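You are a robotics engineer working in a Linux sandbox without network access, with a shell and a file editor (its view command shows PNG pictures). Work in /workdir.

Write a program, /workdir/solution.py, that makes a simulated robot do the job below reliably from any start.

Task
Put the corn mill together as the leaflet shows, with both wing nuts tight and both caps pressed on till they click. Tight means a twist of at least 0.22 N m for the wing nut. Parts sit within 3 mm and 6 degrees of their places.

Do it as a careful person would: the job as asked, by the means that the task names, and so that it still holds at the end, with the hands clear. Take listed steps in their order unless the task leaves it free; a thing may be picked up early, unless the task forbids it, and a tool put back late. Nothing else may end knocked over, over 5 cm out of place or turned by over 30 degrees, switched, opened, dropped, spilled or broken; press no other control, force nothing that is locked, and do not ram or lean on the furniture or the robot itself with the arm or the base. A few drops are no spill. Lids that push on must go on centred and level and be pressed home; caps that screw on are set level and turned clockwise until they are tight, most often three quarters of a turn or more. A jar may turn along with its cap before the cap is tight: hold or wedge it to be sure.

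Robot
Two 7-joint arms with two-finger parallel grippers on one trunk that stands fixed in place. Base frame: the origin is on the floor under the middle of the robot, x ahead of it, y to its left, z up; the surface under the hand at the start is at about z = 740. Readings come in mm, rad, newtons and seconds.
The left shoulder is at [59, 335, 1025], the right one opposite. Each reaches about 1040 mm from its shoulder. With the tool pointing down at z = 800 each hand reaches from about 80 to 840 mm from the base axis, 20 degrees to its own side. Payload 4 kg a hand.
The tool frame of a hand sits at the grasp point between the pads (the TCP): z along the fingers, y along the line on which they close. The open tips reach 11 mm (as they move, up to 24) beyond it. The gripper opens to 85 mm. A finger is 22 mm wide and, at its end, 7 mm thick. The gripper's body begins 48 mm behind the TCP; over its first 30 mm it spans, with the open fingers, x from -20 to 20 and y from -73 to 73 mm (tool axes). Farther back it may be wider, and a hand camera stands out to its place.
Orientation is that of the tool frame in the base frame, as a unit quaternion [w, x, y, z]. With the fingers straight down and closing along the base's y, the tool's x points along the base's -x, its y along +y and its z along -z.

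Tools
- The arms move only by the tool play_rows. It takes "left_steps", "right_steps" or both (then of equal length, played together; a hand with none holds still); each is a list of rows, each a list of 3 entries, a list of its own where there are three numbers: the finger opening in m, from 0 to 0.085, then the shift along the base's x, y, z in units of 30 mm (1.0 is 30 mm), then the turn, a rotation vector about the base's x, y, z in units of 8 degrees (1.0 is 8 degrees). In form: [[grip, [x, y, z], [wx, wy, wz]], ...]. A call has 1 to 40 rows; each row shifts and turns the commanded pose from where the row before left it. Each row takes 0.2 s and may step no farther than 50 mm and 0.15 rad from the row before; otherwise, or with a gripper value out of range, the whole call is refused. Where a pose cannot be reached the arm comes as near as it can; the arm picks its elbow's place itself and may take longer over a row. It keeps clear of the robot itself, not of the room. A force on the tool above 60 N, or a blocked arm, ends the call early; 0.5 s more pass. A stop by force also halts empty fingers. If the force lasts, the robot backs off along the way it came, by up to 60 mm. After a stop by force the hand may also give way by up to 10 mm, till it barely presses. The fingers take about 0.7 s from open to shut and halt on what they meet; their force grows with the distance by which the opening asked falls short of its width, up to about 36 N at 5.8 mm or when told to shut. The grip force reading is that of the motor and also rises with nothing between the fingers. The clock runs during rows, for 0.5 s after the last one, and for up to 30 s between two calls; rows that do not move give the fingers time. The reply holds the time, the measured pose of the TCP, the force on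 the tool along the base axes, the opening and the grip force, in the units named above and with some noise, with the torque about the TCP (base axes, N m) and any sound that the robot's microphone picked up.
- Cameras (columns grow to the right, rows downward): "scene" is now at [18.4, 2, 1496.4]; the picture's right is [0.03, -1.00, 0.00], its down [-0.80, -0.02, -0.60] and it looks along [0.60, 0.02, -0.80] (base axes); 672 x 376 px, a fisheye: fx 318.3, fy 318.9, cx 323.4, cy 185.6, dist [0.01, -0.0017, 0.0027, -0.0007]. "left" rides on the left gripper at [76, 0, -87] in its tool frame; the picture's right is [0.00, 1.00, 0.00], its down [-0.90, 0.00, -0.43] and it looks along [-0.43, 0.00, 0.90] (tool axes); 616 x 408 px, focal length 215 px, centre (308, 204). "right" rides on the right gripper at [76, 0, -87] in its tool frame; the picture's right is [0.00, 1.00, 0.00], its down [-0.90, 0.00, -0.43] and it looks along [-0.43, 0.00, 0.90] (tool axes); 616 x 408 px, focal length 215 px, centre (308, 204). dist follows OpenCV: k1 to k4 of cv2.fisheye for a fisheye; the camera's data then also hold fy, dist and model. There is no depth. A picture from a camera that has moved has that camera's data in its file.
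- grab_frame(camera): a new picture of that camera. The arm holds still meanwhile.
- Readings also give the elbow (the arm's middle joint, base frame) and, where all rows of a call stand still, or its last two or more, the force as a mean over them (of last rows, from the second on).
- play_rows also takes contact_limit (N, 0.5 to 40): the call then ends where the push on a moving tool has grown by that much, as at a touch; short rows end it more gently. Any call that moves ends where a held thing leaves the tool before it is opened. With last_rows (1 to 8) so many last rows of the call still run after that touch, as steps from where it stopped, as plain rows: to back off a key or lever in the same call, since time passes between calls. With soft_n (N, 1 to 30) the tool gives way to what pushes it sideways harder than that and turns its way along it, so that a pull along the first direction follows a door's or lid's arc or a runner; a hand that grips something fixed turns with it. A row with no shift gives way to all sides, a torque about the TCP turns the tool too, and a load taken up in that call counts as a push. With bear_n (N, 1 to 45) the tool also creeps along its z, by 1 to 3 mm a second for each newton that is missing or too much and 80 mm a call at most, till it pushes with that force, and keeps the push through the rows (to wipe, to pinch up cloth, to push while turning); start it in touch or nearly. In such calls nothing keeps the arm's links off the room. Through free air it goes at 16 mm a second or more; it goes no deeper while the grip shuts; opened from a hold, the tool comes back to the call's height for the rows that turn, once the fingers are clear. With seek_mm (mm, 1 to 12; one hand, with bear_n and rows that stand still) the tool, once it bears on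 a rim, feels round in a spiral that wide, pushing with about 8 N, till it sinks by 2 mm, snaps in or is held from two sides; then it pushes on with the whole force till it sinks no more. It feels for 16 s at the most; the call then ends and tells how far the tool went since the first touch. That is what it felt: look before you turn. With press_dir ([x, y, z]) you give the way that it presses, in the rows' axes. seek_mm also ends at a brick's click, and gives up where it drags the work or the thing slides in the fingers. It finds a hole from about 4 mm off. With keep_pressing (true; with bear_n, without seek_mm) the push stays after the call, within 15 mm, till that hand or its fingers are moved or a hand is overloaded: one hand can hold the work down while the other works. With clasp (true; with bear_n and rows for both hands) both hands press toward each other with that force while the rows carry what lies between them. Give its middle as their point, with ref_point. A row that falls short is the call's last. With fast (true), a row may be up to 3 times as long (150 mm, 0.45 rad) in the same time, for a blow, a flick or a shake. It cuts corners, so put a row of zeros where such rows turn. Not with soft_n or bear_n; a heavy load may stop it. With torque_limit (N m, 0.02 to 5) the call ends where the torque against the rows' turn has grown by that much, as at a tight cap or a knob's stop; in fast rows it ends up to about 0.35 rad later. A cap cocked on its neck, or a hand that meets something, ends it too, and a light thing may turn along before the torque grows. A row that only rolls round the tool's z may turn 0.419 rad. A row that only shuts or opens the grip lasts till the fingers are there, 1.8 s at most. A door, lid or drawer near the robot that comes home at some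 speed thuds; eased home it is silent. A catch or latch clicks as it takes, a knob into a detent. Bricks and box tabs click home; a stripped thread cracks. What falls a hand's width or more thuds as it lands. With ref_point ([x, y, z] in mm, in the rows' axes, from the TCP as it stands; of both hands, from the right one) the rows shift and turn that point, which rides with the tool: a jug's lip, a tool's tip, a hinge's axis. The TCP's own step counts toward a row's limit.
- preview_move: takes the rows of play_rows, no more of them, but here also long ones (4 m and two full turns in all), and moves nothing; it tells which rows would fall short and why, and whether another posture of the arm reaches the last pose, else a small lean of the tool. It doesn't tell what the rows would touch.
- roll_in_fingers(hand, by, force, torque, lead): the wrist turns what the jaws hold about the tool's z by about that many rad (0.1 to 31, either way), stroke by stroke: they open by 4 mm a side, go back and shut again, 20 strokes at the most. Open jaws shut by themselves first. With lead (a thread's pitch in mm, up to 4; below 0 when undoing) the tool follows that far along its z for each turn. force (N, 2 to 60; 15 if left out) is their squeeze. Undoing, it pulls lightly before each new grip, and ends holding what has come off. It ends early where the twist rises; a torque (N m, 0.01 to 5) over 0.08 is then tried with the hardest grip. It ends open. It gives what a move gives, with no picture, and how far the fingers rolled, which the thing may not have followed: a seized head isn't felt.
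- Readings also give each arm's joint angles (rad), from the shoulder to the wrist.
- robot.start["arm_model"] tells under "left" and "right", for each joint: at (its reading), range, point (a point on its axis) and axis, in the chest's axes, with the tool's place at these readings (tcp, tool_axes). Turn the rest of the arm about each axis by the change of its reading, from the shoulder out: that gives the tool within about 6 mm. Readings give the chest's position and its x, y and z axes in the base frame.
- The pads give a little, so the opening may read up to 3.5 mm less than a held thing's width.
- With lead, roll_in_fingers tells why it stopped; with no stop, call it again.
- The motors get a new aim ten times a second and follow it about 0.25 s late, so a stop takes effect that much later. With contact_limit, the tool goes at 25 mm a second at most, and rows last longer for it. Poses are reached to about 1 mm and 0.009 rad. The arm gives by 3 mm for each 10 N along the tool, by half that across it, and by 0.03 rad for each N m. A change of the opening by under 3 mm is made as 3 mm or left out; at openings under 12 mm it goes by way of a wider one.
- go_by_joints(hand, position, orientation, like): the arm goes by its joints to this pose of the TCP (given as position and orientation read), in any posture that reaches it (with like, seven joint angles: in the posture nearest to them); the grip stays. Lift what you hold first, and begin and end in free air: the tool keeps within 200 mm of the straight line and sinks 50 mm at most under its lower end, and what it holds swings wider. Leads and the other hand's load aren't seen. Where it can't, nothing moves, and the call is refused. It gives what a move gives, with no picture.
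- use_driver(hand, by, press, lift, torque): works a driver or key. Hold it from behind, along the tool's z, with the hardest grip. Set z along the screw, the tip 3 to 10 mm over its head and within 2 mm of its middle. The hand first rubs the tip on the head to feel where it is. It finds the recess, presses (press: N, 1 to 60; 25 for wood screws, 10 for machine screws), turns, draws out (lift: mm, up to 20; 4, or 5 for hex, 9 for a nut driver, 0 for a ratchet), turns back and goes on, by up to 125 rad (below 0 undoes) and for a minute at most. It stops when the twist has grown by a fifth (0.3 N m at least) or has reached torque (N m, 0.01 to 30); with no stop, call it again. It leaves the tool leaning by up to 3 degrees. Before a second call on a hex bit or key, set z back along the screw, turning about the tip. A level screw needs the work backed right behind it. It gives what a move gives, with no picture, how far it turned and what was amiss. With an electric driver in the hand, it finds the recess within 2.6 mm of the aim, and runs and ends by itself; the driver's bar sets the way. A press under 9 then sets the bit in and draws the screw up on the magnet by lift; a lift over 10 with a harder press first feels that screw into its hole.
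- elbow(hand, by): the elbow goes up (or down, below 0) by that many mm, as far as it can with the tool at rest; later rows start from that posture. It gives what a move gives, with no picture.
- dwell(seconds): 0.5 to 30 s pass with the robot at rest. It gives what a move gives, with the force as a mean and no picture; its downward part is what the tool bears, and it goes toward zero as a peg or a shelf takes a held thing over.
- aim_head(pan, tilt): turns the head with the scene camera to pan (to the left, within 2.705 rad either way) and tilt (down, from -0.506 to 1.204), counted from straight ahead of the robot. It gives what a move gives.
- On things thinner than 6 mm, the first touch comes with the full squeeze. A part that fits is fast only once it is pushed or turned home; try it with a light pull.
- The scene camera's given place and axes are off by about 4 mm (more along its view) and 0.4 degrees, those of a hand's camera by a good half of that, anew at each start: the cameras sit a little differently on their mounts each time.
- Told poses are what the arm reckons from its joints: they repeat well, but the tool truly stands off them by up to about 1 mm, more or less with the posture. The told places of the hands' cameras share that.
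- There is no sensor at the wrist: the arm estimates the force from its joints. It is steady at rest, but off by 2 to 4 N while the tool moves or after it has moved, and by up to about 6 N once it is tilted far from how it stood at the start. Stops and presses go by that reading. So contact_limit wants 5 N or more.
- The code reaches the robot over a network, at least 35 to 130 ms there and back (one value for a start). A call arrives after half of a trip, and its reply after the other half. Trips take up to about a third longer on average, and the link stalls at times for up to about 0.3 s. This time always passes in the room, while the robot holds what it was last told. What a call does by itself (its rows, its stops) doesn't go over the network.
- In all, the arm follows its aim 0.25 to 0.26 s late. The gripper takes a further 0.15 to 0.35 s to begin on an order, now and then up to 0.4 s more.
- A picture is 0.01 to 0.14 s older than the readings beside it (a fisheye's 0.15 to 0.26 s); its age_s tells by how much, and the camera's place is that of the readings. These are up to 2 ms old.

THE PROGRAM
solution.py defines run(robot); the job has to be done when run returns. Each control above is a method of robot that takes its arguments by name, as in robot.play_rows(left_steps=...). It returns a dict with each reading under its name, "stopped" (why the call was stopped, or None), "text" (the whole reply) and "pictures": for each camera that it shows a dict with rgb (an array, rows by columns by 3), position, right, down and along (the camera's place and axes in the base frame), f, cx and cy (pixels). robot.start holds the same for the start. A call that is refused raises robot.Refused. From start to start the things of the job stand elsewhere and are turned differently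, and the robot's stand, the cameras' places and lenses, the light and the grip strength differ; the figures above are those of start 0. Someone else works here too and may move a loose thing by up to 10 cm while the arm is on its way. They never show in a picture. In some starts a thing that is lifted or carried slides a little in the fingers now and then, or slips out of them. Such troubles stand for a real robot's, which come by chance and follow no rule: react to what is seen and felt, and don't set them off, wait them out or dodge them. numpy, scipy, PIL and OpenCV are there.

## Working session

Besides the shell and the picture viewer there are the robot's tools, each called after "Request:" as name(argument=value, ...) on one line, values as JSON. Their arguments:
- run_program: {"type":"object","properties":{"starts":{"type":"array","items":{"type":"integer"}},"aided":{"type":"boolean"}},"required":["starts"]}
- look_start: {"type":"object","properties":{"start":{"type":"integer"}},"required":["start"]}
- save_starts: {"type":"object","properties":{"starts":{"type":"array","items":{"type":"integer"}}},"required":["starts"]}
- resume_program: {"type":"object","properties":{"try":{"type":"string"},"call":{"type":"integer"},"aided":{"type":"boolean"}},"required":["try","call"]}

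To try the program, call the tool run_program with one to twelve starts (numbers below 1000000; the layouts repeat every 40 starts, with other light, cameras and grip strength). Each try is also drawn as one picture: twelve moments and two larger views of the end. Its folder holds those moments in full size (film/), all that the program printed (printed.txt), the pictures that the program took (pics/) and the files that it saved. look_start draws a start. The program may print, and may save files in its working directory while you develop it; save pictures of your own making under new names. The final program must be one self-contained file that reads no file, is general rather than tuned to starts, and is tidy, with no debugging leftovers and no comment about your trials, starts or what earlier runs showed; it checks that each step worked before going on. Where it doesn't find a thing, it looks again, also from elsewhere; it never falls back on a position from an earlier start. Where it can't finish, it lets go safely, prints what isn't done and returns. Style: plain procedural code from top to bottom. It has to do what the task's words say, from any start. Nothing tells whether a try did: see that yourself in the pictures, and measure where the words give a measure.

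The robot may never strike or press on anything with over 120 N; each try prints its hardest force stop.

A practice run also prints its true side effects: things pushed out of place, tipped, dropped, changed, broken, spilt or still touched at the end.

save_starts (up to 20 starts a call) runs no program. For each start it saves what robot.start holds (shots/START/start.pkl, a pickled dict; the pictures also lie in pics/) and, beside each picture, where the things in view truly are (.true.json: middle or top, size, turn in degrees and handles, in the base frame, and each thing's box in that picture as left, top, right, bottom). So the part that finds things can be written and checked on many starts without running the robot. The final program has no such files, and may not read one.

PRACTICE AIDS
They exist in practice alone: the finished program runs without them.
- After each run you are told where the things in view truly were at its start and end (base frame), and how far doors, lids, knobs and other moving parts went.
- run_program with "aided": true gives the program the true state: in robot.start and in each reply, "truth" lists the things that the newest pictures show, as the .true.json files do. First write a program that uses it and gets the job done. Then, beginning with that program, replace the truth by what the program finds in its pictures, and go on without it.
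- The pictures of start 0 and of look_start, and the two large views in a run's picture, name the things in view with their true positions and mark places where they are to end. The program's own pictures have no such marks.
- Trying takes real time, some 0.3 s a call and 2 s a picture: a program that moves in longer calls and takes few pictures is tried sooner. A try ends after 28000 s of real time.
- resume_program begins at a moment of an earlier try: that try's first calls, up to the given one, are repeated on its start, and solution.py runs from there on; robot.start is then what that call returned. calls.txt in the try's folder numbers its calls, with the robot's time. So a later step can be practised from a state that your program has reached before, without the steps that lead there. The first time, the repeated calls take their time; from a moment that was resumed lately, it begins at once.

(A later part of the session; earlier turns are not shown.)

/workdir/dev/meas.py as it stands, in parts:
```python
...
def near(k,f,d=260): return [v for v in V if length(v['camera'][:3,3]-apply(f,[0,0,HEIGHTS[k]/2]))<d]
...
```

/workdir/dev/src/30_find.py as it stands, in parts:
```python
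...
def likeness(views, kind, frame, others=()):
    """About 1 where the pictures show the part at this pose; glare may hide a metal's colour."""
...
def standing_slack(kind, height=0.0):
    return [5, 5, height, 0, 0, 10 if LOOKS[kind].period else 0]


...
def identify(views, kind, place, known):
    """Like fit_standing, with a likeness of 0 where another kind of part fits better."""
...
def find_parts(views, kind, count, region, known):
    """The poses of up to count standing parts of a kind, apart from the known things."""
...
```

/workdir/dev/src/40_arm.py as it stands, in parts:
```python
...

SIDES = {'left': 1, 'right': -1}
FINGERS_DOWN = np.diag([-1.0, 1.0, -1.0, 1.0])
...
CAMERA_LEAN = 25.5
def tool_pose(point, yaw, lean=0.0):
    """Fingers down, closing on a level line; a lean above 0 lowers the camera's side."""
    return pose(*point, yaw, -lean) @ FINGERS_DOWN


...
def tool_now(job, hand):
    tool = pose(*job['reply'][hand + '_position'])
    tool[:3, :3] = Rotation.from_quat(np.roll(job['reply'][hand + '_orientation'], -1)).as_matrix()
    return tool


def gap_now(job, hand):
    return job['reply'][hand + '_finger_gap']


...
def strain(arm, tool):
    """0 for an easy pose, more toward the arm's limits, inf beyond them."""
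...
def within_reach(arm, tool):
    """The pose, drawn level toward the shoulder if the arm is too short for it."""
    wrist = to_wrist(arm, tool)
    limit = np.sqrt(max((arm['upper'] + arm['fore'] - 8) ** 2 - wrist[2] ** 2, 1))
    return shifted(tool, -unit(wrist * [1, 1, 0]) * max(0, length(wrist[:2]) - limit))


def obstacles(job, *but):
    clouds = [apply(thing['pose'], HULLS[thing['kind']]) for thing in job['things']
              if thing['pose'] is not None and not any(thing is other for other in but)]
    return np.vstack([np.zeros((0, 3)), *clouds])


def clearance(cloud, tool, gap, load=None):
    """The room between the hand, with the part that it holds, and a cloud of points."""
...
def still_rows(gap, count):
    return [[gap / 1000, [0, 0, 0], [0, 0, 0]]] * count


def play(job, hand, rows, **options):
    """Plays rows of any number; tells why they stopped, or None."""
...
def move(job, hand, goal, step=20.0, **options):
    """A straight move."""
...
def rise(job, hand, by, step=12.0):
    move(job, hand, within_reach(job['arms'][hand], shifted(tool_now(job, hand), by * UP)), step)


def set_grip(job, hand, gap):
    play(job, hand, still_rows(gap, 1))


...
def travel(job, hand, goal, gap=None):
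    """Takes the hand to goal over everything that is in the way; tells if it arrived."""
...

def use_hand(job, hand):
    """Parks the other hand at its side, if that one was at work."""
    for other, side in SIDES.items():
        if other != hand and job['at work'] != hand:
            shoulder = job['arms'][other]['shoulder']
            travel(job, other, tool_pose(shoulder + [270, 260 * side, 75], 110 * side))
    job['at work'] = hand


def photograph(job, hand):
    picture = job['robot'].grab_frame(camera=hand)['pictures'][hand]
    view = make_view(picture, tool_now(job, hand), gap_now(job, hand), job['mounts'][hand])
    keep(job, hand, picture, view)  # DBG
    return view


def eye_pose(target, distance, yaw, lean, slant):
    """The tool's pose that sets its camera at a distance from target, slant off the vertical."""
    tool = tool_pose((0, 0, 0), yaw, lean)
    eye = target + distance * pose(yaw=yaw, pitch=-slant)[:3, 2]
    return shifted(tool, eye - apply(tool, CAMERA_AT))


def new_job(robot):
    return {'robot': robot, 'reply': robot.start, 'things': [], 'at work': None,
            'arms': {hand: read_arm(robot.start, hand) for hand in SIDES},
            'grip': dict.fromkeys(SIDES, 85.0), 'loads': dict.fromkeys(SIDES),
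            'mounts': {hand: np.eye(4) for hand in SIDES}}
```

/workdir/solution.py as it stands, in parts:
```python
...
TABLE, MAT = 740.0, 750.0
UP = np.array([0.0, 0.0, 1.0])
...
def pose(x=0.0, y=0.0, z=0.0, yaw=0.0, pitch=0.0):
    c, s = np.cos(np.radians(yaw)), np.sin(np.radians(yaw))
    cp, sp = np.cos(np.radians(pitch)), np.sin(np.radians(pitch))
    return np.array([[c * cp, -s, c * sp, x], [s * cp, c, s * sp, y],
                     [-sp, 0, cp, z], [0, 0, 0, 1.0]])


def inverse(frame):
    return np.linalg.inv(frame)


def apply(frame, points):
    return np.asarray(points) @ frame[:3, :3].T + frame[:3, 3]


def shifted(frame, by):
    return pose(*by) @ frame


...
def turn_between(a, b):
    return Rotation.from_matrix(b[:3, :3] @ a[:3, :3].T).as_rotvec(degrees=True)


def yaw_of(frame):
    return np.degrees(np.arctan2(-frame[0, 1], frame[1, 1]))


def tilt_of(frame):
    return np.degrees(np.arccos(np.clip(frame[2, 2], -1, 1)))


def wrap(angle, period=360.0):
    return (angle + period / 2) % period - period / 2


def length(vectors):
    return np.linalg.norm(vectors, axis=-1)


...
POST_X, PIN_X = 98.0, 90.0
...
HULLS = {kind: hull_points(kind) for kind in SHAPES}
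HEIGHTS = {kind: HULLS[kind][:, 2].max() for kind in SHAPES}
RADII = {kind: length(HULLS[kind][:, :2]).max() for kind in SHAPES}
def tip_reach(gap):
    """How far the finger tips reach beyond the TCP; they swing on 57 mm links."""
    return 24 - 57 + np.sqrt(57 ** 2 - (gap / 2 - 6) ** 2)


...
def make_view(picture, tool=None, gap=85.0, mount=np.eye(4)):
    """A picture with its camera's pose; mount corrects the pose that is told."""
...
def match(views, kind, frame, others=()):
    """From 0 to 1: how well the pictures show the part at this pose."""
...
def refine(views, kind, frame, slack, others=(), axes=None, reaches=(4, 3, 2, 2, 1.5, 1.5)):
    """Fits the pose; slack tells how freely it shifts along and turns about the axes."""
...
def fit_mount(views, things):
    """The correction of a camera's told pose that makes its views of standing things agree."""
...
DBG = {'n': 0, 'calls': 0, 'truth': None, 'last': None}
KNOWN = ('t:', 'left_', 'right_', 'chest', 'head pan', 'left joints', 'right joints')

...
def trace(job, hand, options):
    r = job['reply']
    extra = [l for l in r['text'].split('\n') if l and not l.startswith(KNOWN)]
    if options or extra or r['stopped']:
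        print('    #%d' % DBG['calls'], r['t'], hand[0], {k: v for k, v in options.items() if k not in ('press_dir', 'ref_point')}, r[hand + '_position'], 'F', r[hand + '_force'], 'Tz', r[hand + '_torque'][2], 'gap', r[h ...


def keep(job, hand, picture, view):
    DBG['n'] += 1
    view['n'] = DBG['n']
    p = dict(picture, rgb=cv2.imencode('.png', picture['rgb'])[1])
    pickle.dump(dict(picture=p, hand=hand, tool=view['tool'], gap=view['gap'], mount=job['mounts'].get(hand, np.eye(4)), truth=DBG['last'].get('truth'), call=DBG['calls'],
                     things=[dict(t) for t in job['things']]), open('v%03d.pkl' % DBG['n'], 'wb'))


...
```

View /tmp/m.png

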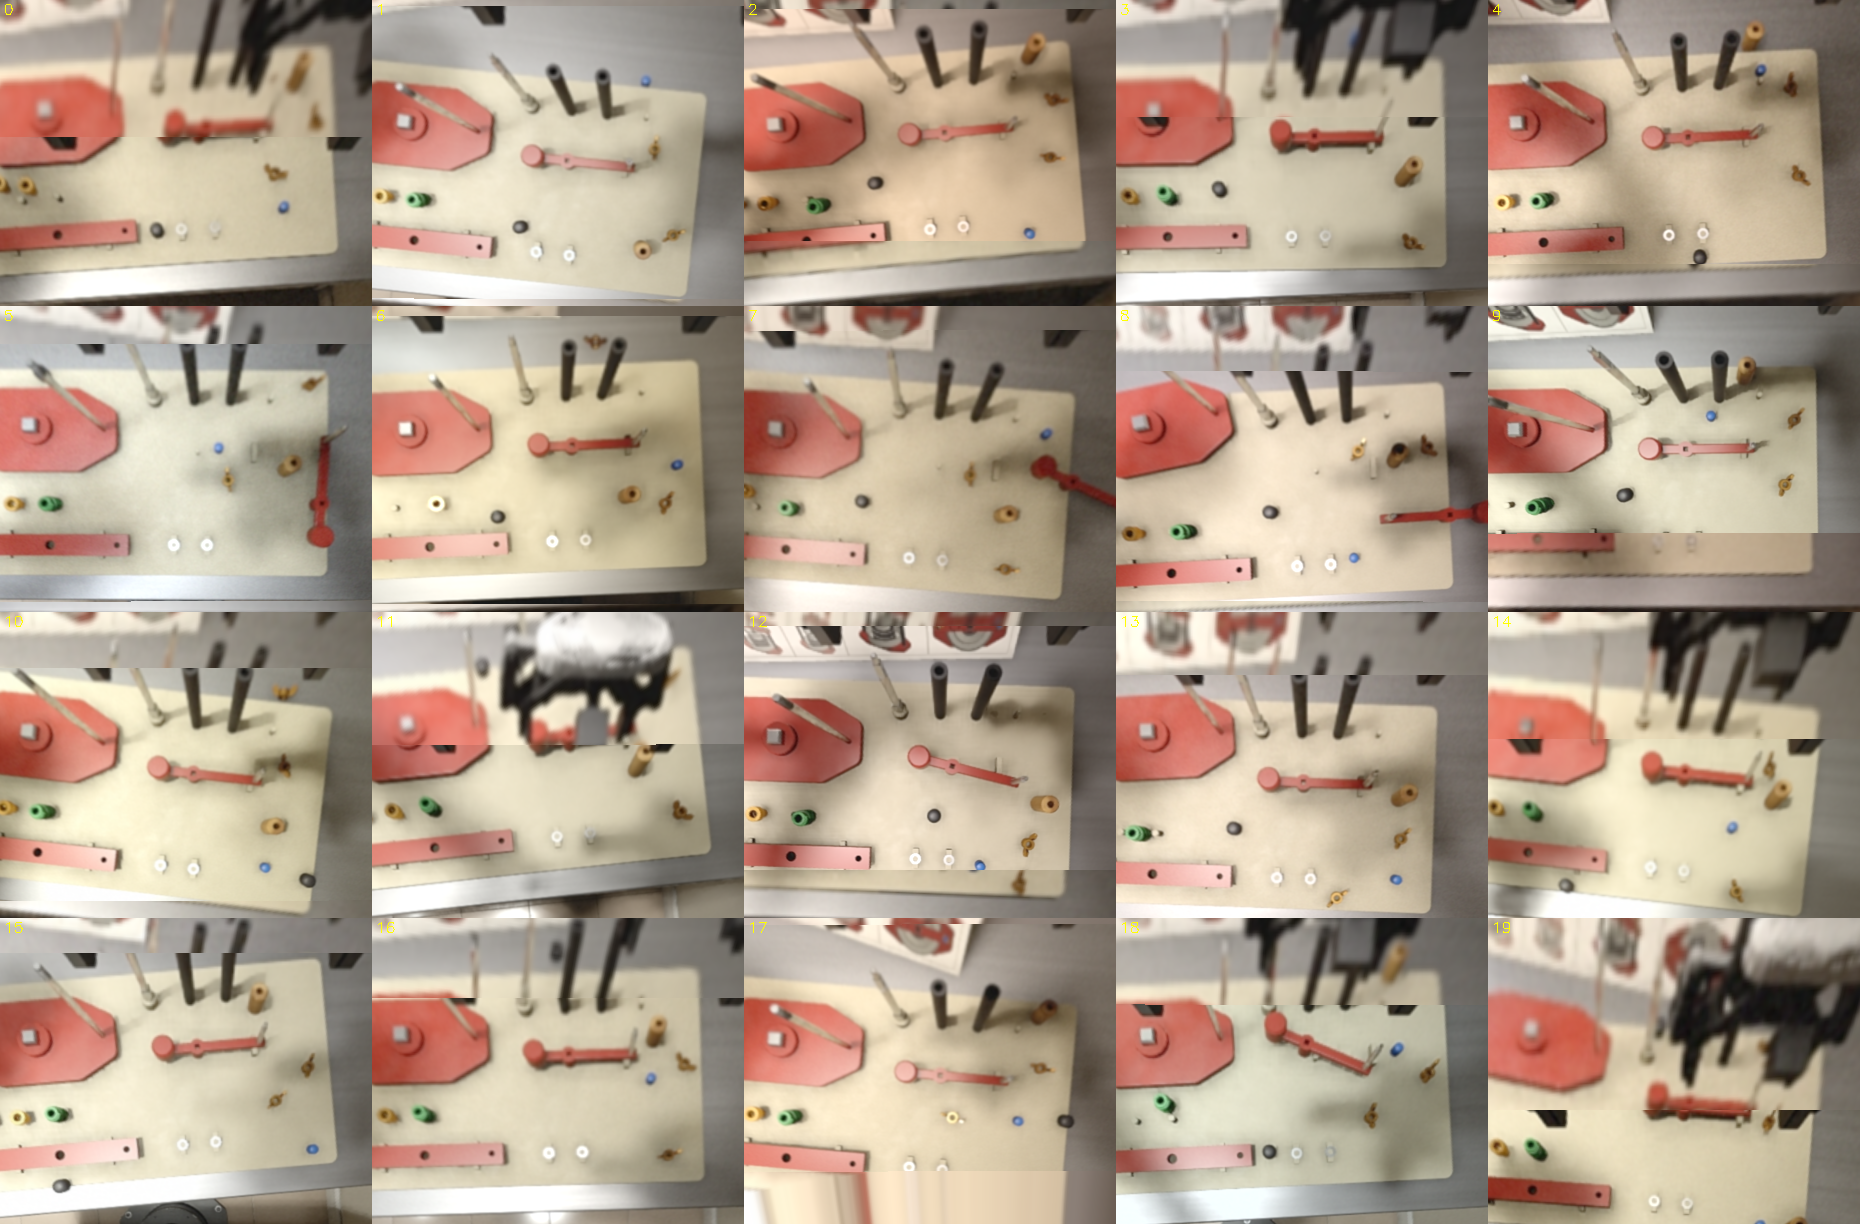

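```bash
cd /workdir/dev; export OMP_NUM_THREADS=1; python3 - <<'E'
p='src/40_arm.py';s=open(p).read()
s=s.replace('''SIDES = {''','''class Trouble(Exception):
    """A step did not work."""


SIDES = {''')
i=s.index('def use_hand');j=s.index('def photograph')
s=s[:i]+'''def settle(job, hand, goal):
    """Takes out what the arm falls short of a pose that it is already near."""
    for _ in range(3):
        tool = tool_now(job, hand)
        if length((tool - goal)[:3, 3]) < 0.3 and length(turn_between(tool, goal)) < 0.2:
            break
        move(job, hand, goal)
    note('   settled', (tool_now(job, hand) - goal)[:3, 3], turn_between(goal, tool_now(job, hand)), _)  # DBG


def park(job, hand):
    """Takes a hand high up over its end of the mat."""
    shoulder, side = job['arms'][hand]['shoulder'], SIDES[hand]
    y = job['base']['pose'][1, 3] + 430 * side
    x = shoulder[0] + np.sqrt(max(400 ** 2 - (y - shoulder[1]) ** 2, 200 ** 2))
    travel(job, hand, tool_pose((x, y, 1100), 130 * side))


def use_hand(job, hand):
    if job['at work'] != hand:
        park(job, 'left' if hand == 'right' else 'right')
    job['at work'] = hand


'''+s[j:]
s=s.replace("'things': [], 'at work': None,","'things': [], 'base': None, 'at work': None,")
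open(p,'w').write(s)
E
cat > src/50_survey.py <<'E'


# ---------------------------------------------------------------- looking round

def known_things(job, *but):
    return [(thing['kind'], thing['pose']) for thing in job['things']
            if thing['pose'] is not None and not any(thing is other for other in but)]


def things_of(job, kind):
    return [thing for thing in job['things'] if thing['kind'] == kind]


def look_at(job, hand, target, distance, yaws, slants=(10, 20, 30)):
    """A list with a view of target from the first easy pose, empty if there is none."""
    tools = [eye_pose(target, distance, SIDES[hand] * yaw, lean, slant)
             for yaw in yaws for slant in slants for lean in (0, -15, 15, -30, 30)
             if -30 < slant - lean - CAMERA_LEAN < 1]
    cloud = obstacles(job)
    tools = [tool for tool in tools if tool[2, 3] > MAT + 0.62 * distance and clearance(cloud, tool, 85) > 25]
    costs = [strain(job['arms'][hand], tool) + 0.05 * i for i, tool in enumerate(tools)]
    if min(costs, default=np.inf) == np.inf:
        return []
    use_hand(job, hand)
    travel(job, hand, tools[np.argmin(costs)], 85.0)
    return [photograph(job, hand)]


def find_base(job):
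    robot = job['robot']
    views = [make_view(robot.start['pictures']['scene'])]
    views += [make_view(robot.start['pictures'][hand], tool_now(job, hand)) for hand in SIDES]
    for pan in (0.2, -0.3, 0.6, None):
        for frame in find_parts(views, 'base', 1, (250, -450, 950, 550), []):
            return frame @ pose(yaw=180 * (yaw_of(frame) > 0))
        if pan is not None:
            robot.aim_head(pan=pan, tilt=0.95)
            views.append(make_view(robot.grab_frame(camera='scene')['pictures']['scene']))
    raise Trouble('the base of the mill is not in sight')


def calibrate(job, hand, views, things):
    """Corrects a camera's mount, and its views, by things that they show from several sides."""
    mount, frames = fit_mount(views, [(thing['kind'], thing['pose']) for thing in things])
    job['mounts'][hand] = job['mounts'][hand] @ mount
    for view in views:
        view['camera'] = view['camera'] @ mount
    for thing, frame in zip(things, frames):
        thing['pose'] = frame
    note('mount', hand, job['mounts'][hand][:3, 3], turn_between(np.eye(4), job['mounts'][hand]), frames[0])  # DBG


def around(place, span):
    return (*(place[:2] - span), *(place[:2] + span))


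def mat_region(job):
    x, y = job['base']['pose'][:2, 3]
    return x - 380, y - 560, x + 220, y + 580


def find_missing(job, views, kind, region):
    missing = [thing for thing in things_of(job, kind) if thing['pose'] is None]
    if missing and views:
        for thing, frame in zip(missing, find_parts(views, kind, len(missing), region, known_things(job))):
            thing['pose'] = frame
            note('found', kind, frame)  # DBG


def survey(job):
    """Finds the base, calibrates the hand cameras on it and finds the loose parts."""
    job['things'] = [{'kind': kind, 'pose': None, 'fitted': kind == 'base'}
                     for kind, look in LOOKS.items() for _ in range(look.count)]
    job['base'] = job['things'][0]
    job['base']['pose'] = find_base(job)
    middle = job['base']['pose'][:3, 3]
    views = []
    for hand in ('right', 'left'):
        seen = []
        for x, y in ((-150, 400), (40, 400), (40, 220), (-150, 220)):
            seen += look_at(job, hand, middle + [x, y * SIDES[hand], 0], 330, range(180, 0, -30))
        for yaw in (270, 180, 90, 0):
            seen += look_at(job, hand, middle - [20, 0, 0], 330, yaw + np.array([0, 20, -20, 40]), (15, 5, 25, -5))
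        calibrate(job, hand, seen, [job['base']])
        views += seen
    for kind in LOOKS:
        for tube in things_of(job, 'tube') if kind == 'spindle' else []:
            if tube['pose'] is not None:
                find_missing(job, views, kind, around(tube['pose'][:3, 3], 145))
        find_missing(job, views, kind, mat_region(job))
E
cat > src/60_pick.py <<'E'


# ---------------------------------------------------------------- picking a part

# width: between the pads; low: of the finger tips over the part's foot; rim: how far from
# the axis a wall is gripped; turn: between the ways of gripping it (0 if any will do).
Hold = collections.namedtuple('Hold', 'width low rim turn')
HOLDS = {
    'pan': Hold(3.2, 12, 74.5, 0),
    'bed stone': Hold(26, 25.5, 0, 0),
    'bush': Hold(22, 13, 0, 0),
    'spindle': Hold(6.9, 112.5, 0, 90),
    'runner stone': Hold(55, 25.5, 0, 0),
    'worm': Hold(22, 8, 0, 0),
    'hopper': Hold(4.5, 45, 50.5, 0),
    'tube': Hold(18, 96, 0, 0),
    'bridge': Hold(32, 0, 0, 180),
    'washer': Hold(16, -2, 0, 180),
    'wing nut': Hold(16.8, 2, 0, 180),
    'crank': Hold(22, 4, 0, 180),
    'black cap': Hold(20.8, 3, 0, 0),
    'grip': Hold(24, 20, 0, 0),
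    'blue cap': Hold(16, 3, 0, 0),
}
LEANS = (0, 10, -10, 20, -20, 30, -30, 38, -38)


def open_gap(kind):
    return HOLDS[kind].width + 20


def grasp_pose(kind, frame, yaw, lean, side):
    """The tool's pose for gripping a part; side picks one of the two walls of a bowl."""
    hold = HOLDS[kind]
    pad = 6 * np.cos(np.radians(lean)) + 11 * abs(np.sin(np.radians(lean)))
    tool = tool_pose(apply(frame, (hold.low + pad) * UP), yaw, lean)
    return tool @ pose(0, side * hold.rim, 6 - tip_reach(hold.width))


def leaflet_cloud(job):
    """Points on the slope behind the mat where the leaflet may lean."""
    along, high = np.mgrid[-400:400:20, 0:280:20].reshape(2, -1)
    return apply(job['base']['pose'], np.c_[along, 125 + 0.55 * high, high])


def pose_cost(job, hand, tool, lift, gaps, cloud):
    """How awkward it is to come straight down to a pose from lift above it; inf if impossible."""
    arm = job['arms'][hand]
    cost = max(strain(arm, tool), strain(arm, shifted(tool, lift * UP)))
    if cost == np.inf:
        return cost
    room = min(clearance(cloud, shifted(tool, up * UP), gap) for gap in gaps for up in (0, 25, 60))
    if room < 1.5:
        return np.inf
    return cost + 12 / room + max(0, 20 - clearance(leaflet_cloud(job), tool, max(gaps))) / 15


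def above(cloud, frame, height):
    """The points of a cloud near frame and higher than that over it."""
    return cloud[(cloud[:, 2] > frame[2, 3] + height) & (length(cloud[:, :2] - frame[:2, 3]) < 260)]


def plan_grasp(job, thing, seat, key, lift):
    """The easiest (hand, yaw, lean, side) to take a part and bring it down from lift over seat."""
    kind, frame, hold = thing['kind'], thing['pose'], HOLDS[thing['kind']]
    cloud = obstacles(job, thing)
    here, there = above(cloud, frame, hold.low - 1), above(cloud, seat, max(hold.low, 1))
    yaws = np.arange(0, 360, hold.turn or 15) + (yaw_of(frame) if hold.turn else 0)
    best = (np.inf, None)
    for lean, hand, side in itertools.product(LEANS, SIDES, (1, -1) if hold.rim else (0,)):
        extra = (lean / 22) ** 2 + 0.4 * (hand != job['at work'])
        placing = {}
        for yaw in yaws if extra < best[0] else []:
            grasp = grasp_pose(kind, frame, yaw, lean, side)
            picking = extra + pose_cost(job, hand, grasp, 60, [open_gap(kind)], here)
            for spin in np.arange(0, 360, key or 15) if picking < best[0] else []:
                final = round(spin + (yaw + yaw_of(seat) - yaw_of(frame) if key else 0), 1) % 360
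                if final not in placing:
                    tool = grasp_pose(kind, seat, final, lean, side)
                    placing[final] = pose_cost(job, hand, tool, lift, [hold.width, hold.width + 12], there)
                cost = picking + placing[final] + abs(wrap(final - yaw)) / 900
                if cost < best[0]:
                    best = (cost, (hand, yaw, lean, side))
    note('   plan', kind, best)  # DBG
    return best[1]


def seek_again(job, thing):
    """Looks for a part that is not where it was: round that place, then all over the mat."""
    last, thing['pose'] = thing['pose'], None
    middle = job['base']['pose'][:3, 3]
    places = [middle + [x, y, 0] for y in (-380, -190, 0, 190, 380) for x in (-170, 40)]
    if last is not None:
        places = [np.r_[last[:2, 3], MAT]] + sorted(places, key=lambda place: length(place - last[:3, 3]))
    for place in places:
        hand = 'left' if place[1] > middle[1] else 'right'
        views = []
        for yaws in ((180, 150, 210), (90, 60, 30)):
            views += look_at(job, hand, place, 290, yaws)
        find_missing(job, views, thing['kind'], around(place, 175))
        if thing['pose'] is not None:
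            return
    raise Trouble(f"the {thing['kind']} is not to be found")


def sight(job, thing, views):
    """Measures a loose part anew; tells if it is still about where it was."""
    score, frame = identify(views, thing['kind'], thing['pose'][:3, 3], known_things(job, thing))
    note('   sight', thing['kind'], [view['n'] for view in views], round(score, 2), frame, (frame - thing['pose'])[:3, 3])  # DBG
    if score > FAIR:
        period = HOLDS[thing['kind']].turn if LOOKS[thing['kind']].period else 0
        turn = wrap(yaw_of(frame) - yaw_of(thing['pose']), LOOKS[thing['kind']].period or 1e-6)
        thing['pose'] = pose(*frame[:3, 3], yaw_of(thing['pose']) + turn)
    return score > FAIR


def is_holding(job, hand, kind):
    return HOLDS[kind].width - 2.5 < gap_now(job, hand) < HOLDS[kind].width + 3


def pick(job, thing, seat, key, lift):
    """Takes a part and tells with which hand, or None if it has to be tried again."""
    kind, hold = thing['kind'], HOLDS[thing['kind']]
    plan = plan_grasp(job, thing, seat, key, lift)
    if plan is None:
        raise Trouble(f'no hand can bring the {kind} to its place')
    hand, yaw, lean, side = plan
    use_hand(job, hand)
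    yaw -= yaw_of(thing['pose'])
    hover = HEIGHTS[kind] - hold.low + 12 if kind != 'crank' else 45
    views = []
    for height in (hover + 70, hover):
        grasp = grasp_pose(kind, thing['pose'], yaw + yaw_of(thing['pose']), lean, side)
        travel(job, hand, within_reach(job['arms'][hand], shifted(grasp, height * UP)), open_gap(kind))
        views.append(photograph(job, hand))
        if not sight(job, thing, views):
            seek_again(job, thing)
            return None
    grasp = grasp_pose(kind, thing['pose'], yaw + yaw_of(thing['pose']), lean, side)
    settle(job, hand, shifted(grasp, hover * UP))
    if move(job, hand, grasp, 4, contact_limit=8):
        rise(job, hand, 1.5)
    if tool_now(job, hand)[2, 3] < grasp[2, 3] + 4:
        set_grip(job, hand, 0.0)
    if not is_holding(job, hand, kind):
        note('   missed', kind, gap_now(job, hand), tool_now(job, hand)[:3, 3] - grasp[:3, 3])  # DBG
        set_grip(job, hand, open_gap(kind))
        rise(job, hand, hover)
        return None
    view = photograph(job, hand)
    frame = refine([view], kind, thing['pose'], np.array(standing_slack(kind)) / 3, known_things(job, thing))
    thing['held'] = inverse(view['tool']) @ frame
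    thing['first sight'] = held_pose(thing, view)
    note('   gripped', kind, view['n'], gap_now(job, hand), 'moved', (frame - thing['pose'])[:3, 3], 'held', thing['held'][:3, 3], thing['first sight'][:3, 3], round(match([view], kind, frame), 2))  # DBG
    job['loads'][hand] = thing
    rise(job, hand, 40, 8)
    return hand


def held_pose(thing, view):
    """The part's pose in the tool frame, fitted as one that may slide between the pads."""
    slack = [1.5, 0.3, 1.5, 0.3, 3, 1 if LOOKS[thing['kind']].period else 0]
    tool = view['tool']
    frame = refine([view], thing['kind'], tool @ thing['held'], slack, axes=tool @ pose(z=15))
    return inverse(tool) @ frame


def let_go(job, hand, back):
    """Opens the fingers a little and draws the hand straight up by back."""
    thing, job['loads'][hand] = job['loads'][hand], None
    thing['pose'] = tool_now(job, hand) @ thing['held']
    set_grip(job, hand, HOLDS[thing['kind']].width + 12)
    rise(job, hand, back)
E
cat > src/70_fit_on.py <<'E'


# ---------------------------------------------------------------- fitting a part

# on: the part that guides it; x: where along that part; mouth and seat: heights over the
# base's foot at which its foot meets the guide and ends; key: between turns that fit.
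Step = collections.namedtuple('Step', 'kind on x mouth seat key')
STEPS = [
    Step('pan', 'base', 0, 22, 15.5, 0),
    Step('bed stone', 'base', 0, 31, 22, 0),
    Step('bush', 'bed stone', 0, 60, 48, 0),
    Step('spindle', 'bush', 0, 68, 48, 90),
    Step('runner stone', 'spindle', 0, 192, 47, 90),
    Step('worm', 'spindle', 0, 192, 86, 0),
    Step('hopper', 'runner stone', 0, 85, 71, 0),
    Step('tube', 'base', -POST_X, 165, 15.5, 0),
    Step('tube', 'base', POST_X, 165, 15.5, 0),
    Step('bridge', 'base', 0, 165, 138, 180),
    Step('bush', 'spindle', 0, 192, 136, 0),
    Step('washer', 'base', -POST_X, 165, 148, 0),
    Step('washer', 'base', POST_X, 165, 148, 0),
    Step('wing nut', 'base', -POST_X, 165, 149.6, 0),
    Step('wing nut', 'base', POST_X, 165, 149.6, 0),
    Step('crank', 'spindle', 0, 192, 158, 360),
    Step('black cap', 'spindle', 0, 192, 180, 0),
    Step('grip', 'crank', PIN_X, 233, 178, 0),
    Step('blue cap', 'crank', PIN_X, 233, 224, 0),
]


def guide_of(job, step):
    return next(thing for thing in things_of(job, step.on) if thing['fitted'])


def seat_pose(job, step, height):
    """The upright pose on the guide's axis at a height over the base's foot."""
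    guide, base = guide_of(job, step)['pose'], job['base']['pose']
    x, y, _ = apply(guide, [step.x, 0, base[2, 3] + height - guide[2, 3]])
    turn = wrap(yaw_of(guide) - yaw_of(base), 90) if step.on == 'spindle' else 0
    return pose(x, y, base[2, 3] + height, yaw_of(base) + turn)


def hover_height(job, step, thing):
    """The height over the base's foot at which the part is clear of all that is under it."""
    cloud = apply(inverse(seat_pose(job, step, 0)), obstacles(job, thing))
    outline = cv2.convexHull(np.float32(HULLS[step.kind][:, :2]))
    cloud = cloud[(cloud[:, 2] > step.mouth) & (length(cloud[:, :2]) < RADII[step.kind] + 6)]
    under = [z for x, y, z in cloud if cv2.pointPolygonTest(outline, (x, y), True) > -6]
    return max([step.mouth, *under]) + 20


def measure_mill(job, step, views, *but):
    """Follows the mill if it has moved, then measures the part that guides the next one."""
    base, guide = job['base'], guide_of(job, step)
    others = known_things(job, base, *but)
    frame = refine(views, 'base', base['pose'], [1, 1, 0, 0, 0, 0.3], others)
    change = frame @ inverse(base['pose'])
    note('   mill', views[-1]['n'], (frame - base['pose'])[:2, 3], round(yaw_of(change), 2), round(match(views, 'base', frame, others), 2))  # DBG
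    for thing in job['things']:
        if thing['fitted']:
            thing['pose'] = change @ thing['pose']
    if guide is not base:
        measure_fitted(job, guide, views)


def measure_fitted(job, thing, views):
    kind, others = thing['kind'], known_things(job, thing)
    slack = [0.1, 0.1, 0, 1, 1, 3] if kind == 'spindle' else [0.7, 0.7, 0, 0, 0, 2 * bool(LOOKS[kind].period)]
    frame = refine(views, kind, thing['pose'], slack, others, reaches=(3, 2, 2, 1.5, 1.5))
    note('   measured', kind, views[-1]['n'], apply(frame, HEIGHTS[kind] * UP) - apply(thing['pose'], HEIGHTS[kind] * UP), round(yaw_of(frame) - yaw_of(thing['pose']), 1), 'local top', apply(inverse(job['base']['pose']) @ frame, HEIGHTS[kind] * UP), round(likeness(views, kind, frame, others), 2))  # DBG
    thing['pose'] = frame


def follow_load(job, hand, view):
    """Checks that the part is still in the fingers, and how it sits there now."""
    thing = job['loads'][hand]
    if not is_holding(job, hand, thing['kind']):
        job['loads'][hand] = None
        raise Trouble(f"the {thing['kind']} slipped out of the fingers")
    now = held_pose(thing, view)
    slide = length(apply(now, HULLS[thing['kind']]) - apply(thing['first sight'], HULLS[thing['kind']])).max()
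    note('   load', view['n'], 'slide', round(slide, 2), (now - thing['first sight'])[:3, 3], turn_between(thing['first sight'], now), round(match([view], thing['kind'], view['tool'] @ now), 2))  # DBG
    if slide > 1.2:
        thing['held'] = now @ inverse(thing['first sight']) @ thing['held']
        thing['first sight'] = now
    thing['pose'] = view['tool'] @ thing['held']


def load_pose(job, hand):
    return tool_now(job, hand) @ job['loads'][hand]['held']


def load_height(job, hand):
    return load_pose(job, hand)[2, 3] - job['base']['pose'][2, 3]


def bring_over(job, hand, step):
    """Brings the part over its place; returns its turn against the seat's own."""
    thing, width = job['loads'][hand], HOLDS[step.kind].width
    hover = hover_height(job, step, thing)
    seat = seat_pose(job, step, step.seat)
    cloud = above(obstacles(job, thing), seat, max(HOLDS[step.kind].low, 1))
    costs = {}
    for spin in range(0, 360, step.key or 5):
        tool = seat @ pose(yaw=spin) @ inverse(thing['held'])
        costs[spin] = pose_cost(job, hand, tool, hover - step.seat, [width, width + 12], cloud)
        costs[spin] += abs(wrap(yaw_of(tool) - yaw_of(tool_now(job, hand)))) / 900
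    spin = min(costs, key=costs.get)
    if costs[spin] == np.inf:
        raise Trouble(f'the {step.kind} sits badly in the fingers')
    if not travel(job, hand, seat_pose(job, step, hover) @ pose(yaw=spin) @ inverse(thing['held'])):
        raise Trouble('the hand did not get over the mill')
    view = photograph(job, hand)
    follow_load(job, hand, view)
    measure_mill(job, step, [view])
    return spin


def bear(job, hand, force, rows=None, **options):
    """Presses straight down with the held part."""
    rows = rows or still_rows(job['grip'][hand], 3)
    return play(job, hand, rows, bear_n=force, press_dir=[0, 0, -1], **options)


def lower(job, hand, step, spin, height, pace):
    """Lowers the part along the guide to a height; tells if it met something on the way."""
    goal = seat_pose(job, step, height) @ pose(yaw=spin) @ inverse(job['loads'][hand]['held'])
    stopped = move(job, hand, goal, pace, contact_limit=7)
    note('   lower', height, '->', round(load_height(job, hand), 1), (tool_now(job, hand) - goal)[:2, 3], turn_between(goal, tool_now(job, hand)))  # DBG
    return stopped


def slide_on(job, hand, step):
    """Threads the held part on its guide and takes it down to its seat."""
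    spin = bring_over(job, hand, step)
    held = job['loads'][hand]['held']
    settle(job, hand, seat_pose(job, step, load_height(job, hand) - 14) @ pose(yaw=spin) @ inverse(held))
    lower(job, hand, step, spin, step.seat - 3, 3)
    for _ in range(4):
        if load_height(job, hand) < step.seat + 2.5:
            break
        bear(job, hand, 10, seek_mm=4)
        note('   sought', round(load_height(job, hand), 1), (load_pose(job, hand) - seat_pose(job, step, load_height(job, hand)))[:2, 3])  # DBG
        photograph(job, hand)  # DBG
    else:
        raise Trouble(f'the {step.kind} does not go down')


def fit_part(job, step):
    checkpoint(job, step)  # DBG
    loose = [thing for thing in things_of(job, step.kind) if not thing['fitted']]
    thing, hand = loose[0], None
    for _ in range(4):
        if thing['pose'] is None:
            seek_again(job, thing)
        lift = hover_height(job, step, thing) - step.seat
        hand = pick(job, thing, seat_pose(job, step, step.seat), step.key, lift)
        if hand:
            break
    else:
        raise Trouble(f'the {step.kind} could not be picked up')
    checkpoint(job, step)  # DBG
    slide_on(job, hand, step)
    let_go(job, hand, 25)
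    thing['fitted'] = True
    measure_fitted(job, thing, [photograph(job, hand)])
    rise(job, hand, max(lift - 25, 10), 25)
E
cat > dbg.py <<'E'


np.set_printoptions(precision=2, suppress=True, linewidth=200, legacy='1.25')
DBG = {'n': 0, 'calls': 0, 'last': {}, 't': 0}
KNOWN = ('t:', 'left_', 'right_', 'chest', 'head pan', 'left joints', 'right joints', 'stops so far')


def note(*a):
    def f(x):
        if isinstance(x, np.ndarray) and x.shape == (4, 4):
            return '<%.1f %.1f %.1f yaw %.1f tilt %.1f>' % (*x[:3, 3], yaw_of(x), tilt_of(x))
        if isinstance(x, (float, np.floating)):
            return '%.4g' % x
        if isinstance(x, tuple):
            return '(' + ' '.join(map(f, x)) + ')'
        return ' '.join(str(x).split()) if isinstance(x, np.ndarray) else str(x)
    with open('log.txt', 'a') as o:
        o.write(' '.join(map(f, a)) + '\n')


def spy(robot):
    class Spy:
        start = robot.start
        Refused = robot.Refused
        def __getattr__(self, name):
            def call(**k):
                r = getattr(robot, name)(**k)
                DBG['calls'] += 1
                DBG['last'] = r
                DBG['t'] = r.get('t', DBG['t'])
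                return r
            return call
    return Spy()


def trace(job, hand, options):
    r = job['reply']
    extra = [l for l in r['text'].split('\n') if l and not l.startswith(KNOWN)]
    if options or extra or r['stopped']:
        note('    #%d' % DBG['calls'], r['t'], hand[0], ' '.join('%s=%s' % (k[:4], v) for k, v in options.items() if k not in ('press_dir', 'ref_point')), np.array(r[hand + '_position']), 'yaw %.1f' % yaw_of(tool_now(job, hand)), 'F', np.array(r[hand + '_force']), 'Tz', r[hand + '_torque'][2], 'gap', r[hand + '_finger_gap'], '|', ' / '.join(extra)[:300])


def keep(job, hand, picture, view):
    DBG['n'] += 1
    view['n'] = DBG['n']
    p = dict(picture, rgb=cv2.imencode('.png', picture['rgb'])[1])
    pickle.dump(dict(picture=p, hand=hand, tool=view['tool'], gap=view['gap'], mount=job['mounts'].get(hand, np.eye(4)), truth=DBG['last'].get('truth'), call=DBG['calls'],
                     things=[dict(t) for t in job['things']]), open('v%03d.pkl' % DBG['n'], 'wb'))


def checkpoint(job, step):
    i = STEPS.index(step)
    tag = '%d%s' % (i, 'h' if any(job['loads'].values()) else '')
    note('== step', tag, step.kind, 'call', DBG['calls'], 't', DBG['t'])
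    pickle.dump(({k: v for k, v in job.items() if k not in ('robot', 'reply')}, i, DBG['calls'], DBG['n']), open('ck%s.pkl' % tag, 'wb'))
E
cat > t_main.py <<'E'
def run(robot):
    import traceback, base64
    robot = spy(robot); job = new_job(robot); first = 0
    try:
        if STATE:
            state, first, DBG['calls'], DBG['n'] = pickle.loads(base64.b64decode(STATE)); job.update(state)
        else:
            survey(job)
        for step in STEPS[first:LAST + 1]:
            fit_part(job, step)
        if LAST + 1 < len(STEPS): checkpoint(job, STEPS[LAST + 1])
    except Exception:
        note(traceback.format_exc()); print(traceback.format_exc()[-300:])
E
cat > build.py <<'E'
# build.py final | build.py [last=N] [from=RUN:TAG] [extra.py ...]
import sys,glob,base64,pickle
src=''.join(open(f).read() for f in sorted(glob.glob('/workdir/dev/src/*.py')))
opt=dict(a.split('=') for a in sys.argv[1:] if '=' in a);extra=[a for a in sys.argv[1:] if a.endswith('.py')] or ['/workdir/dev/t_main.py']
if sys.argv[1:]==['final']:
    src=''.join(l for l in src.splitlines(True) if not l.rstrip().endswith('# DBG'))
else:
    state=None
    if 'from' in opt:
        r,t=opt['from'].split(':');d=glob.glob(f'/workdir/runs/{r}')[0];raw=open(f'{d}/ck{t}.pkl','rb').read();state=base64.b64encode(raw);print('resume',d.split('/')[-1],'call',pickle.loads(raw)[2])
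    src+=open('/workdir/dev/dbg.py').read()+f'\n\nSTATE={state!r}\nLAST={opt.get("last",99)}\n'+''.join('\n\n'+open(f).read() for f in extra)
compile(src,'s','exec');open('/workdir/solution.py','w').write(src);print(src.count('\n'),'lines')
E
python3 build.py last=1
```

```text
1354 lines
```

Request:
run_program(starts=[1], aided=true)

```text
start 1: the program ran to its end; ended at 193 s after 82 calls; force stops 0; side effects: none; picture: runs/008_start1/film.png
truly, at the start (base frame, mm): corn mill base middle [504.0, 4.0, 832.0], turned -96.0 degrees; masa pan middle [536.0, 395.0, 768.0], turned 77.0 degrees; furrowed bed stone middle [559.0, 210.0, 769.0], turned -60.0 degrees; bronze bush middle [403.0, 100.0, 760.0], turned -96.0 degrees; bronze bush middle [398.0, 50.0, 760.0], turned -96.0 degrees; steel spindle middle [536.0, -170.0, 822.0], turned -96.0 degrees; runner stone middle [366.0, 332.0, 769.0], turned 81.0 degrees; feed worm middle [392.0, -4.0, 765.0], turned -96.0 degrees; corn hopper middle [404.0, 206.0, 780.0], turned -96.0 degrees; spacer tube middle [530.0, -230.0, 811.0], turned -96.0 degrees; spacer tube middle [525.0, -284.0, 811.0], turned -96.0 degrees; bridge bar middle [333.0, 2.0, 762.0], turned -96.0 degrees; washer middle [314.0, -177.0, 758.0], turned -96.0 degrees; washer middle [309.0, -227.0, 758.0], turned -96.0 degrees; crank arm middle [448.0, -244.0, 788.0], turned -96.0 degrees; wooden crank grip middle [320.0, -336.0, 772.0], turned 177.0 degrees
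truly, at the end (base frame, mm): corn mill base middle [504.0, 4.0, 832.0], turned -96.0 degrees; masa pan middle [504.0, 5.0, 784.0], turned 78.0 degrees; furrowed bed stone middle [504.0, 5.0, 793.0], turned -94.0 degrees; bronze bush middle [403.0, 100.0, 760.0], turned -96.0 degrees; bronze bush middle [398.0, 50.0, 760.0], turned -96.0 degrees; steel spindle middle [536.0, -170.0, 822.0], turned -96.0 degrees; runner stone middle [366.0, 332.0, 769.0], turned 81.0 degrees; feed worm middle [392.0, -4.0, 765.0], turned -96.0 degrees; corn hopper middle [404.0, 206.0, 780.0], turned -96.0 degrees; spacer tube middle [530.0, -230.0, 811.0], turned -96.0 degrees; spacer tube middle [525.0, -284.0, 811.0], turned -96.0 degrees; bridge bar middle [333.0, 2.0, 762.0], turned -96.0 degrees; washer middle [314.0, -177.0, 758.0], turned -96.0 degrees; washer middle [309.0, -227.0, 758.0], turned -96.0 degrees; crank arm middle [448.0, -244.0, 788.0], turned -96.0 degrees; wooden crank grip middle [320.0, -336.0, 772.0], turned 177.0 degrees
```

```bash
cd /workdir; grep -v "   try" runs/008_start1/log.txt
```

```text
mount right [ 2.62 0.47 -4. ] [0.06 0.09 0.06] <503.5 4.7 750.0 yaw -95.8 tilt 0.0>
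mount left [ 1.49 -1.39 -3.48] [-0.34 -0.14 0.05] <503.7 5.0 750.0 yaw -95.7 tilt 0.0>
found bridge <332.5 2.0 757.0 yaw 84.2 tilt 0.0>
found crank <449.7 -226.5 750.0 yaw -95.9 tilt 0.0>
found pan <535.0 395.3 750.0 yaw -0.0 tilt 0.0>
found hopper <403.5 205.2 750.0 yaw -0.0 tilt 0.0>
found runner stone <365.6 332.5 750.0 yaw 84.6 tilt 0.0>
found bed stone <558.1 210.5 750.0 yaw -0.0 tilt 0.0>
found tube <524.2 -284.3 750.0 yaw -0.0 tilt 0.0>
found tube <529.7 -229.5 750.0 yaw -0.0 tilt 0.0>
found worm <392.1 -4.0 750.0 yaw -0.0 tilt 0.0>
found grip <319.9 -335.6 750.0 yaw -0.0 tilt 0.0>
found bush <398.0 50.6 750.0 yaw -0.0 tilt 0.0>
found bush <402.9 100.3 750.0 yaw -0.0 tilt 0.0>
found wing nut <469.6 -356.2 750.0 yaw -4.3 tilt 0.0>
found wing nut <339.1 -383.7 750.0 yaw 116.5 tilt 0.0>
found blue cap <575.0 -343.1 740.0 yaw -0.0 tilt 0.0>
found black cap <351.7 -152.9 750.0 yaw -0.0 tilt 0.0>
found spindle <536.1 -170.0 750.0 yaw -5.9 tilt 0.0>
found washer <314.2 -177.0 757.0 yaw -0.0 tilt 0.0>
found washer <309.4 -226.9 757.0 yaw -0.0 tilt 0.0>
== step 0 pan call 34 t 69.6
   plan pan (0.6922 (left 240 0 1))
   sight pan [17] 0.96 <534.1 394.9 750.0 yaw -0.0 tilt 0.0> [-0.81 -0.39 0. ]
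   sight pan [17, 18] 0.94 <533.8 394.9 750.0 yaw -0.0 tilt 0.0> [-0.35 -0.02 0. ]
   settled [ 0.28 0.23 -0.53] [-0.21 0.14 -0.1 ] 2
    #43 117.1 l cont=8 [598.8 357.9 786.4] yaw -120.0 F [ 0.9 1.8 -0.6] Tz 0.24 gap 23.6 | 
   gripped pan 19 4.8 moved [0.01 0.41 0. ] held [ 0.47 -74.92 37.57] [ 1.07 -74.56 37.01] 0.51
== step 0h pan call 46 t 120.5
   load 20 slide 3.32 [-0.72 0.1 0.93] [ 0.09 1.47 -0. ] 0.36
   mill 20 [ 0.51 -0.11] 0.21 0.63
   settled [-0.63 -0.27 1.01] [ 0.04 -0.07 0.12] 2
    #52 131 l cont=7 [570.1 -32.1 810.7] yaw -120.1 F [-0.8 1.7 -0.6] Tz 0.06 gap 4.8 | stopped in row 8 (left hand): the force on the tool changed by as much as was asked; the commanded pose now lies on the row's line, as far along as the tool got
   lower 12.5 -> 23.7 [ 0.47 -0.27] [0.36 0.77 0.11]
    #53 134.4 l bear=10 seek=4 [568.6 -32.9 802.3] yaw -119.2 F [-2.4 2.7 0.5] Tz 0.19 gap 4.8 | the left tool went since the first touch: [-1.0, -0.5, -8.6] / stopped in row 3 (left hand): it sank and bears again, or is held from two sides; the commanded pose is now the measured one
   sought 18.5 [-3.37 -1.04]
    #55 151.7 l bear=10 seek=4 [569.2 -30. 801.7] yaw -116.5 F [1.7 1.1 2.5] Tz 0.17 gap 4.8 | the left tool went since the first touch: [0.8, 3.1, -0.2]
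   sought 17.1 [-4.14 -1.62]
   measured pan 23 [0.44 0.03 0. ] 0 local top [ 2.6 -1.98 53.06] 0.81
== step 1 bed stone call 60 t 155.9
   plan bed stone (0.7878 (left 150 0 0))
   sight bed stone [24] 0.92 <558.1 210.2 750.0 yaw -0.0 tilt 0.0> [ 0.08 -0.34 0. ]
   sight bed stone [24, 25] 0.88 <558.1 210.2 750.0 yaw -0.0 tilt 0.0> [-0.02 -0.02 0. ]
   settled [ 0.69 -0.66 0.13] [-0.06 -0.22 -0.13] 2
    #68 168.1 l cont=8 [557.2 210.3 799.1] yaw 149.9 F [ 0.2 1.5 -1.3] Tz 0.2 gap 46 | 
   gripped bed stone 26 26 moved [-0.15 -1.15 0. ] held [ 0.8 0.85 49.5 ] [ 0.63 0.84 49.73] 0.51
== step 1h bed stone call 71 t 172.2
   load 27 slide 0.52 [-0.14 -0.43 -0.1 ] [ 0.16 -0.09 0. ] 0.5
   mill 27 [-0.95 -0.07] -0.12 0.77
   settled [0.02 0.12 0.1 ] [ 0.11 0.06 -0.11] 2
    #76 180 l cont=7 [503.1 5.9 829.4] yaw 119.2 F [-1.4 3.3 -2.4] Tz 0.18 gap 26 | stopped in row 5 (left hand): the force on the tool changed by as much as was asked; the commanded pose now lies on the row's line, as far along as the tool got
   lower 19 -> 29.9 [-0.38 -0.18] [ 0.01 0.12 -0.11]
    #77 189.5 l bear=10 seek=4 [502.2 6. 823. ] yaw 118.2 F [ 0.3 1.7 -2.6] Tz 0.01 gap 26 | the left tool went since the first touch: [-1.2, 0.2, -6.4] / stopped in row 3 (left hand): it sank and bears again, or is held from two sides; the commanded pose is now the measured one
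   sought 23.5 [-0.65 0.05]
   measured bed stone 29 [0.74 0.21 0. ] 0 local top [-0.11 -0.43 61.49] 0.87
== step 2 bush call 82 t 193.2
```

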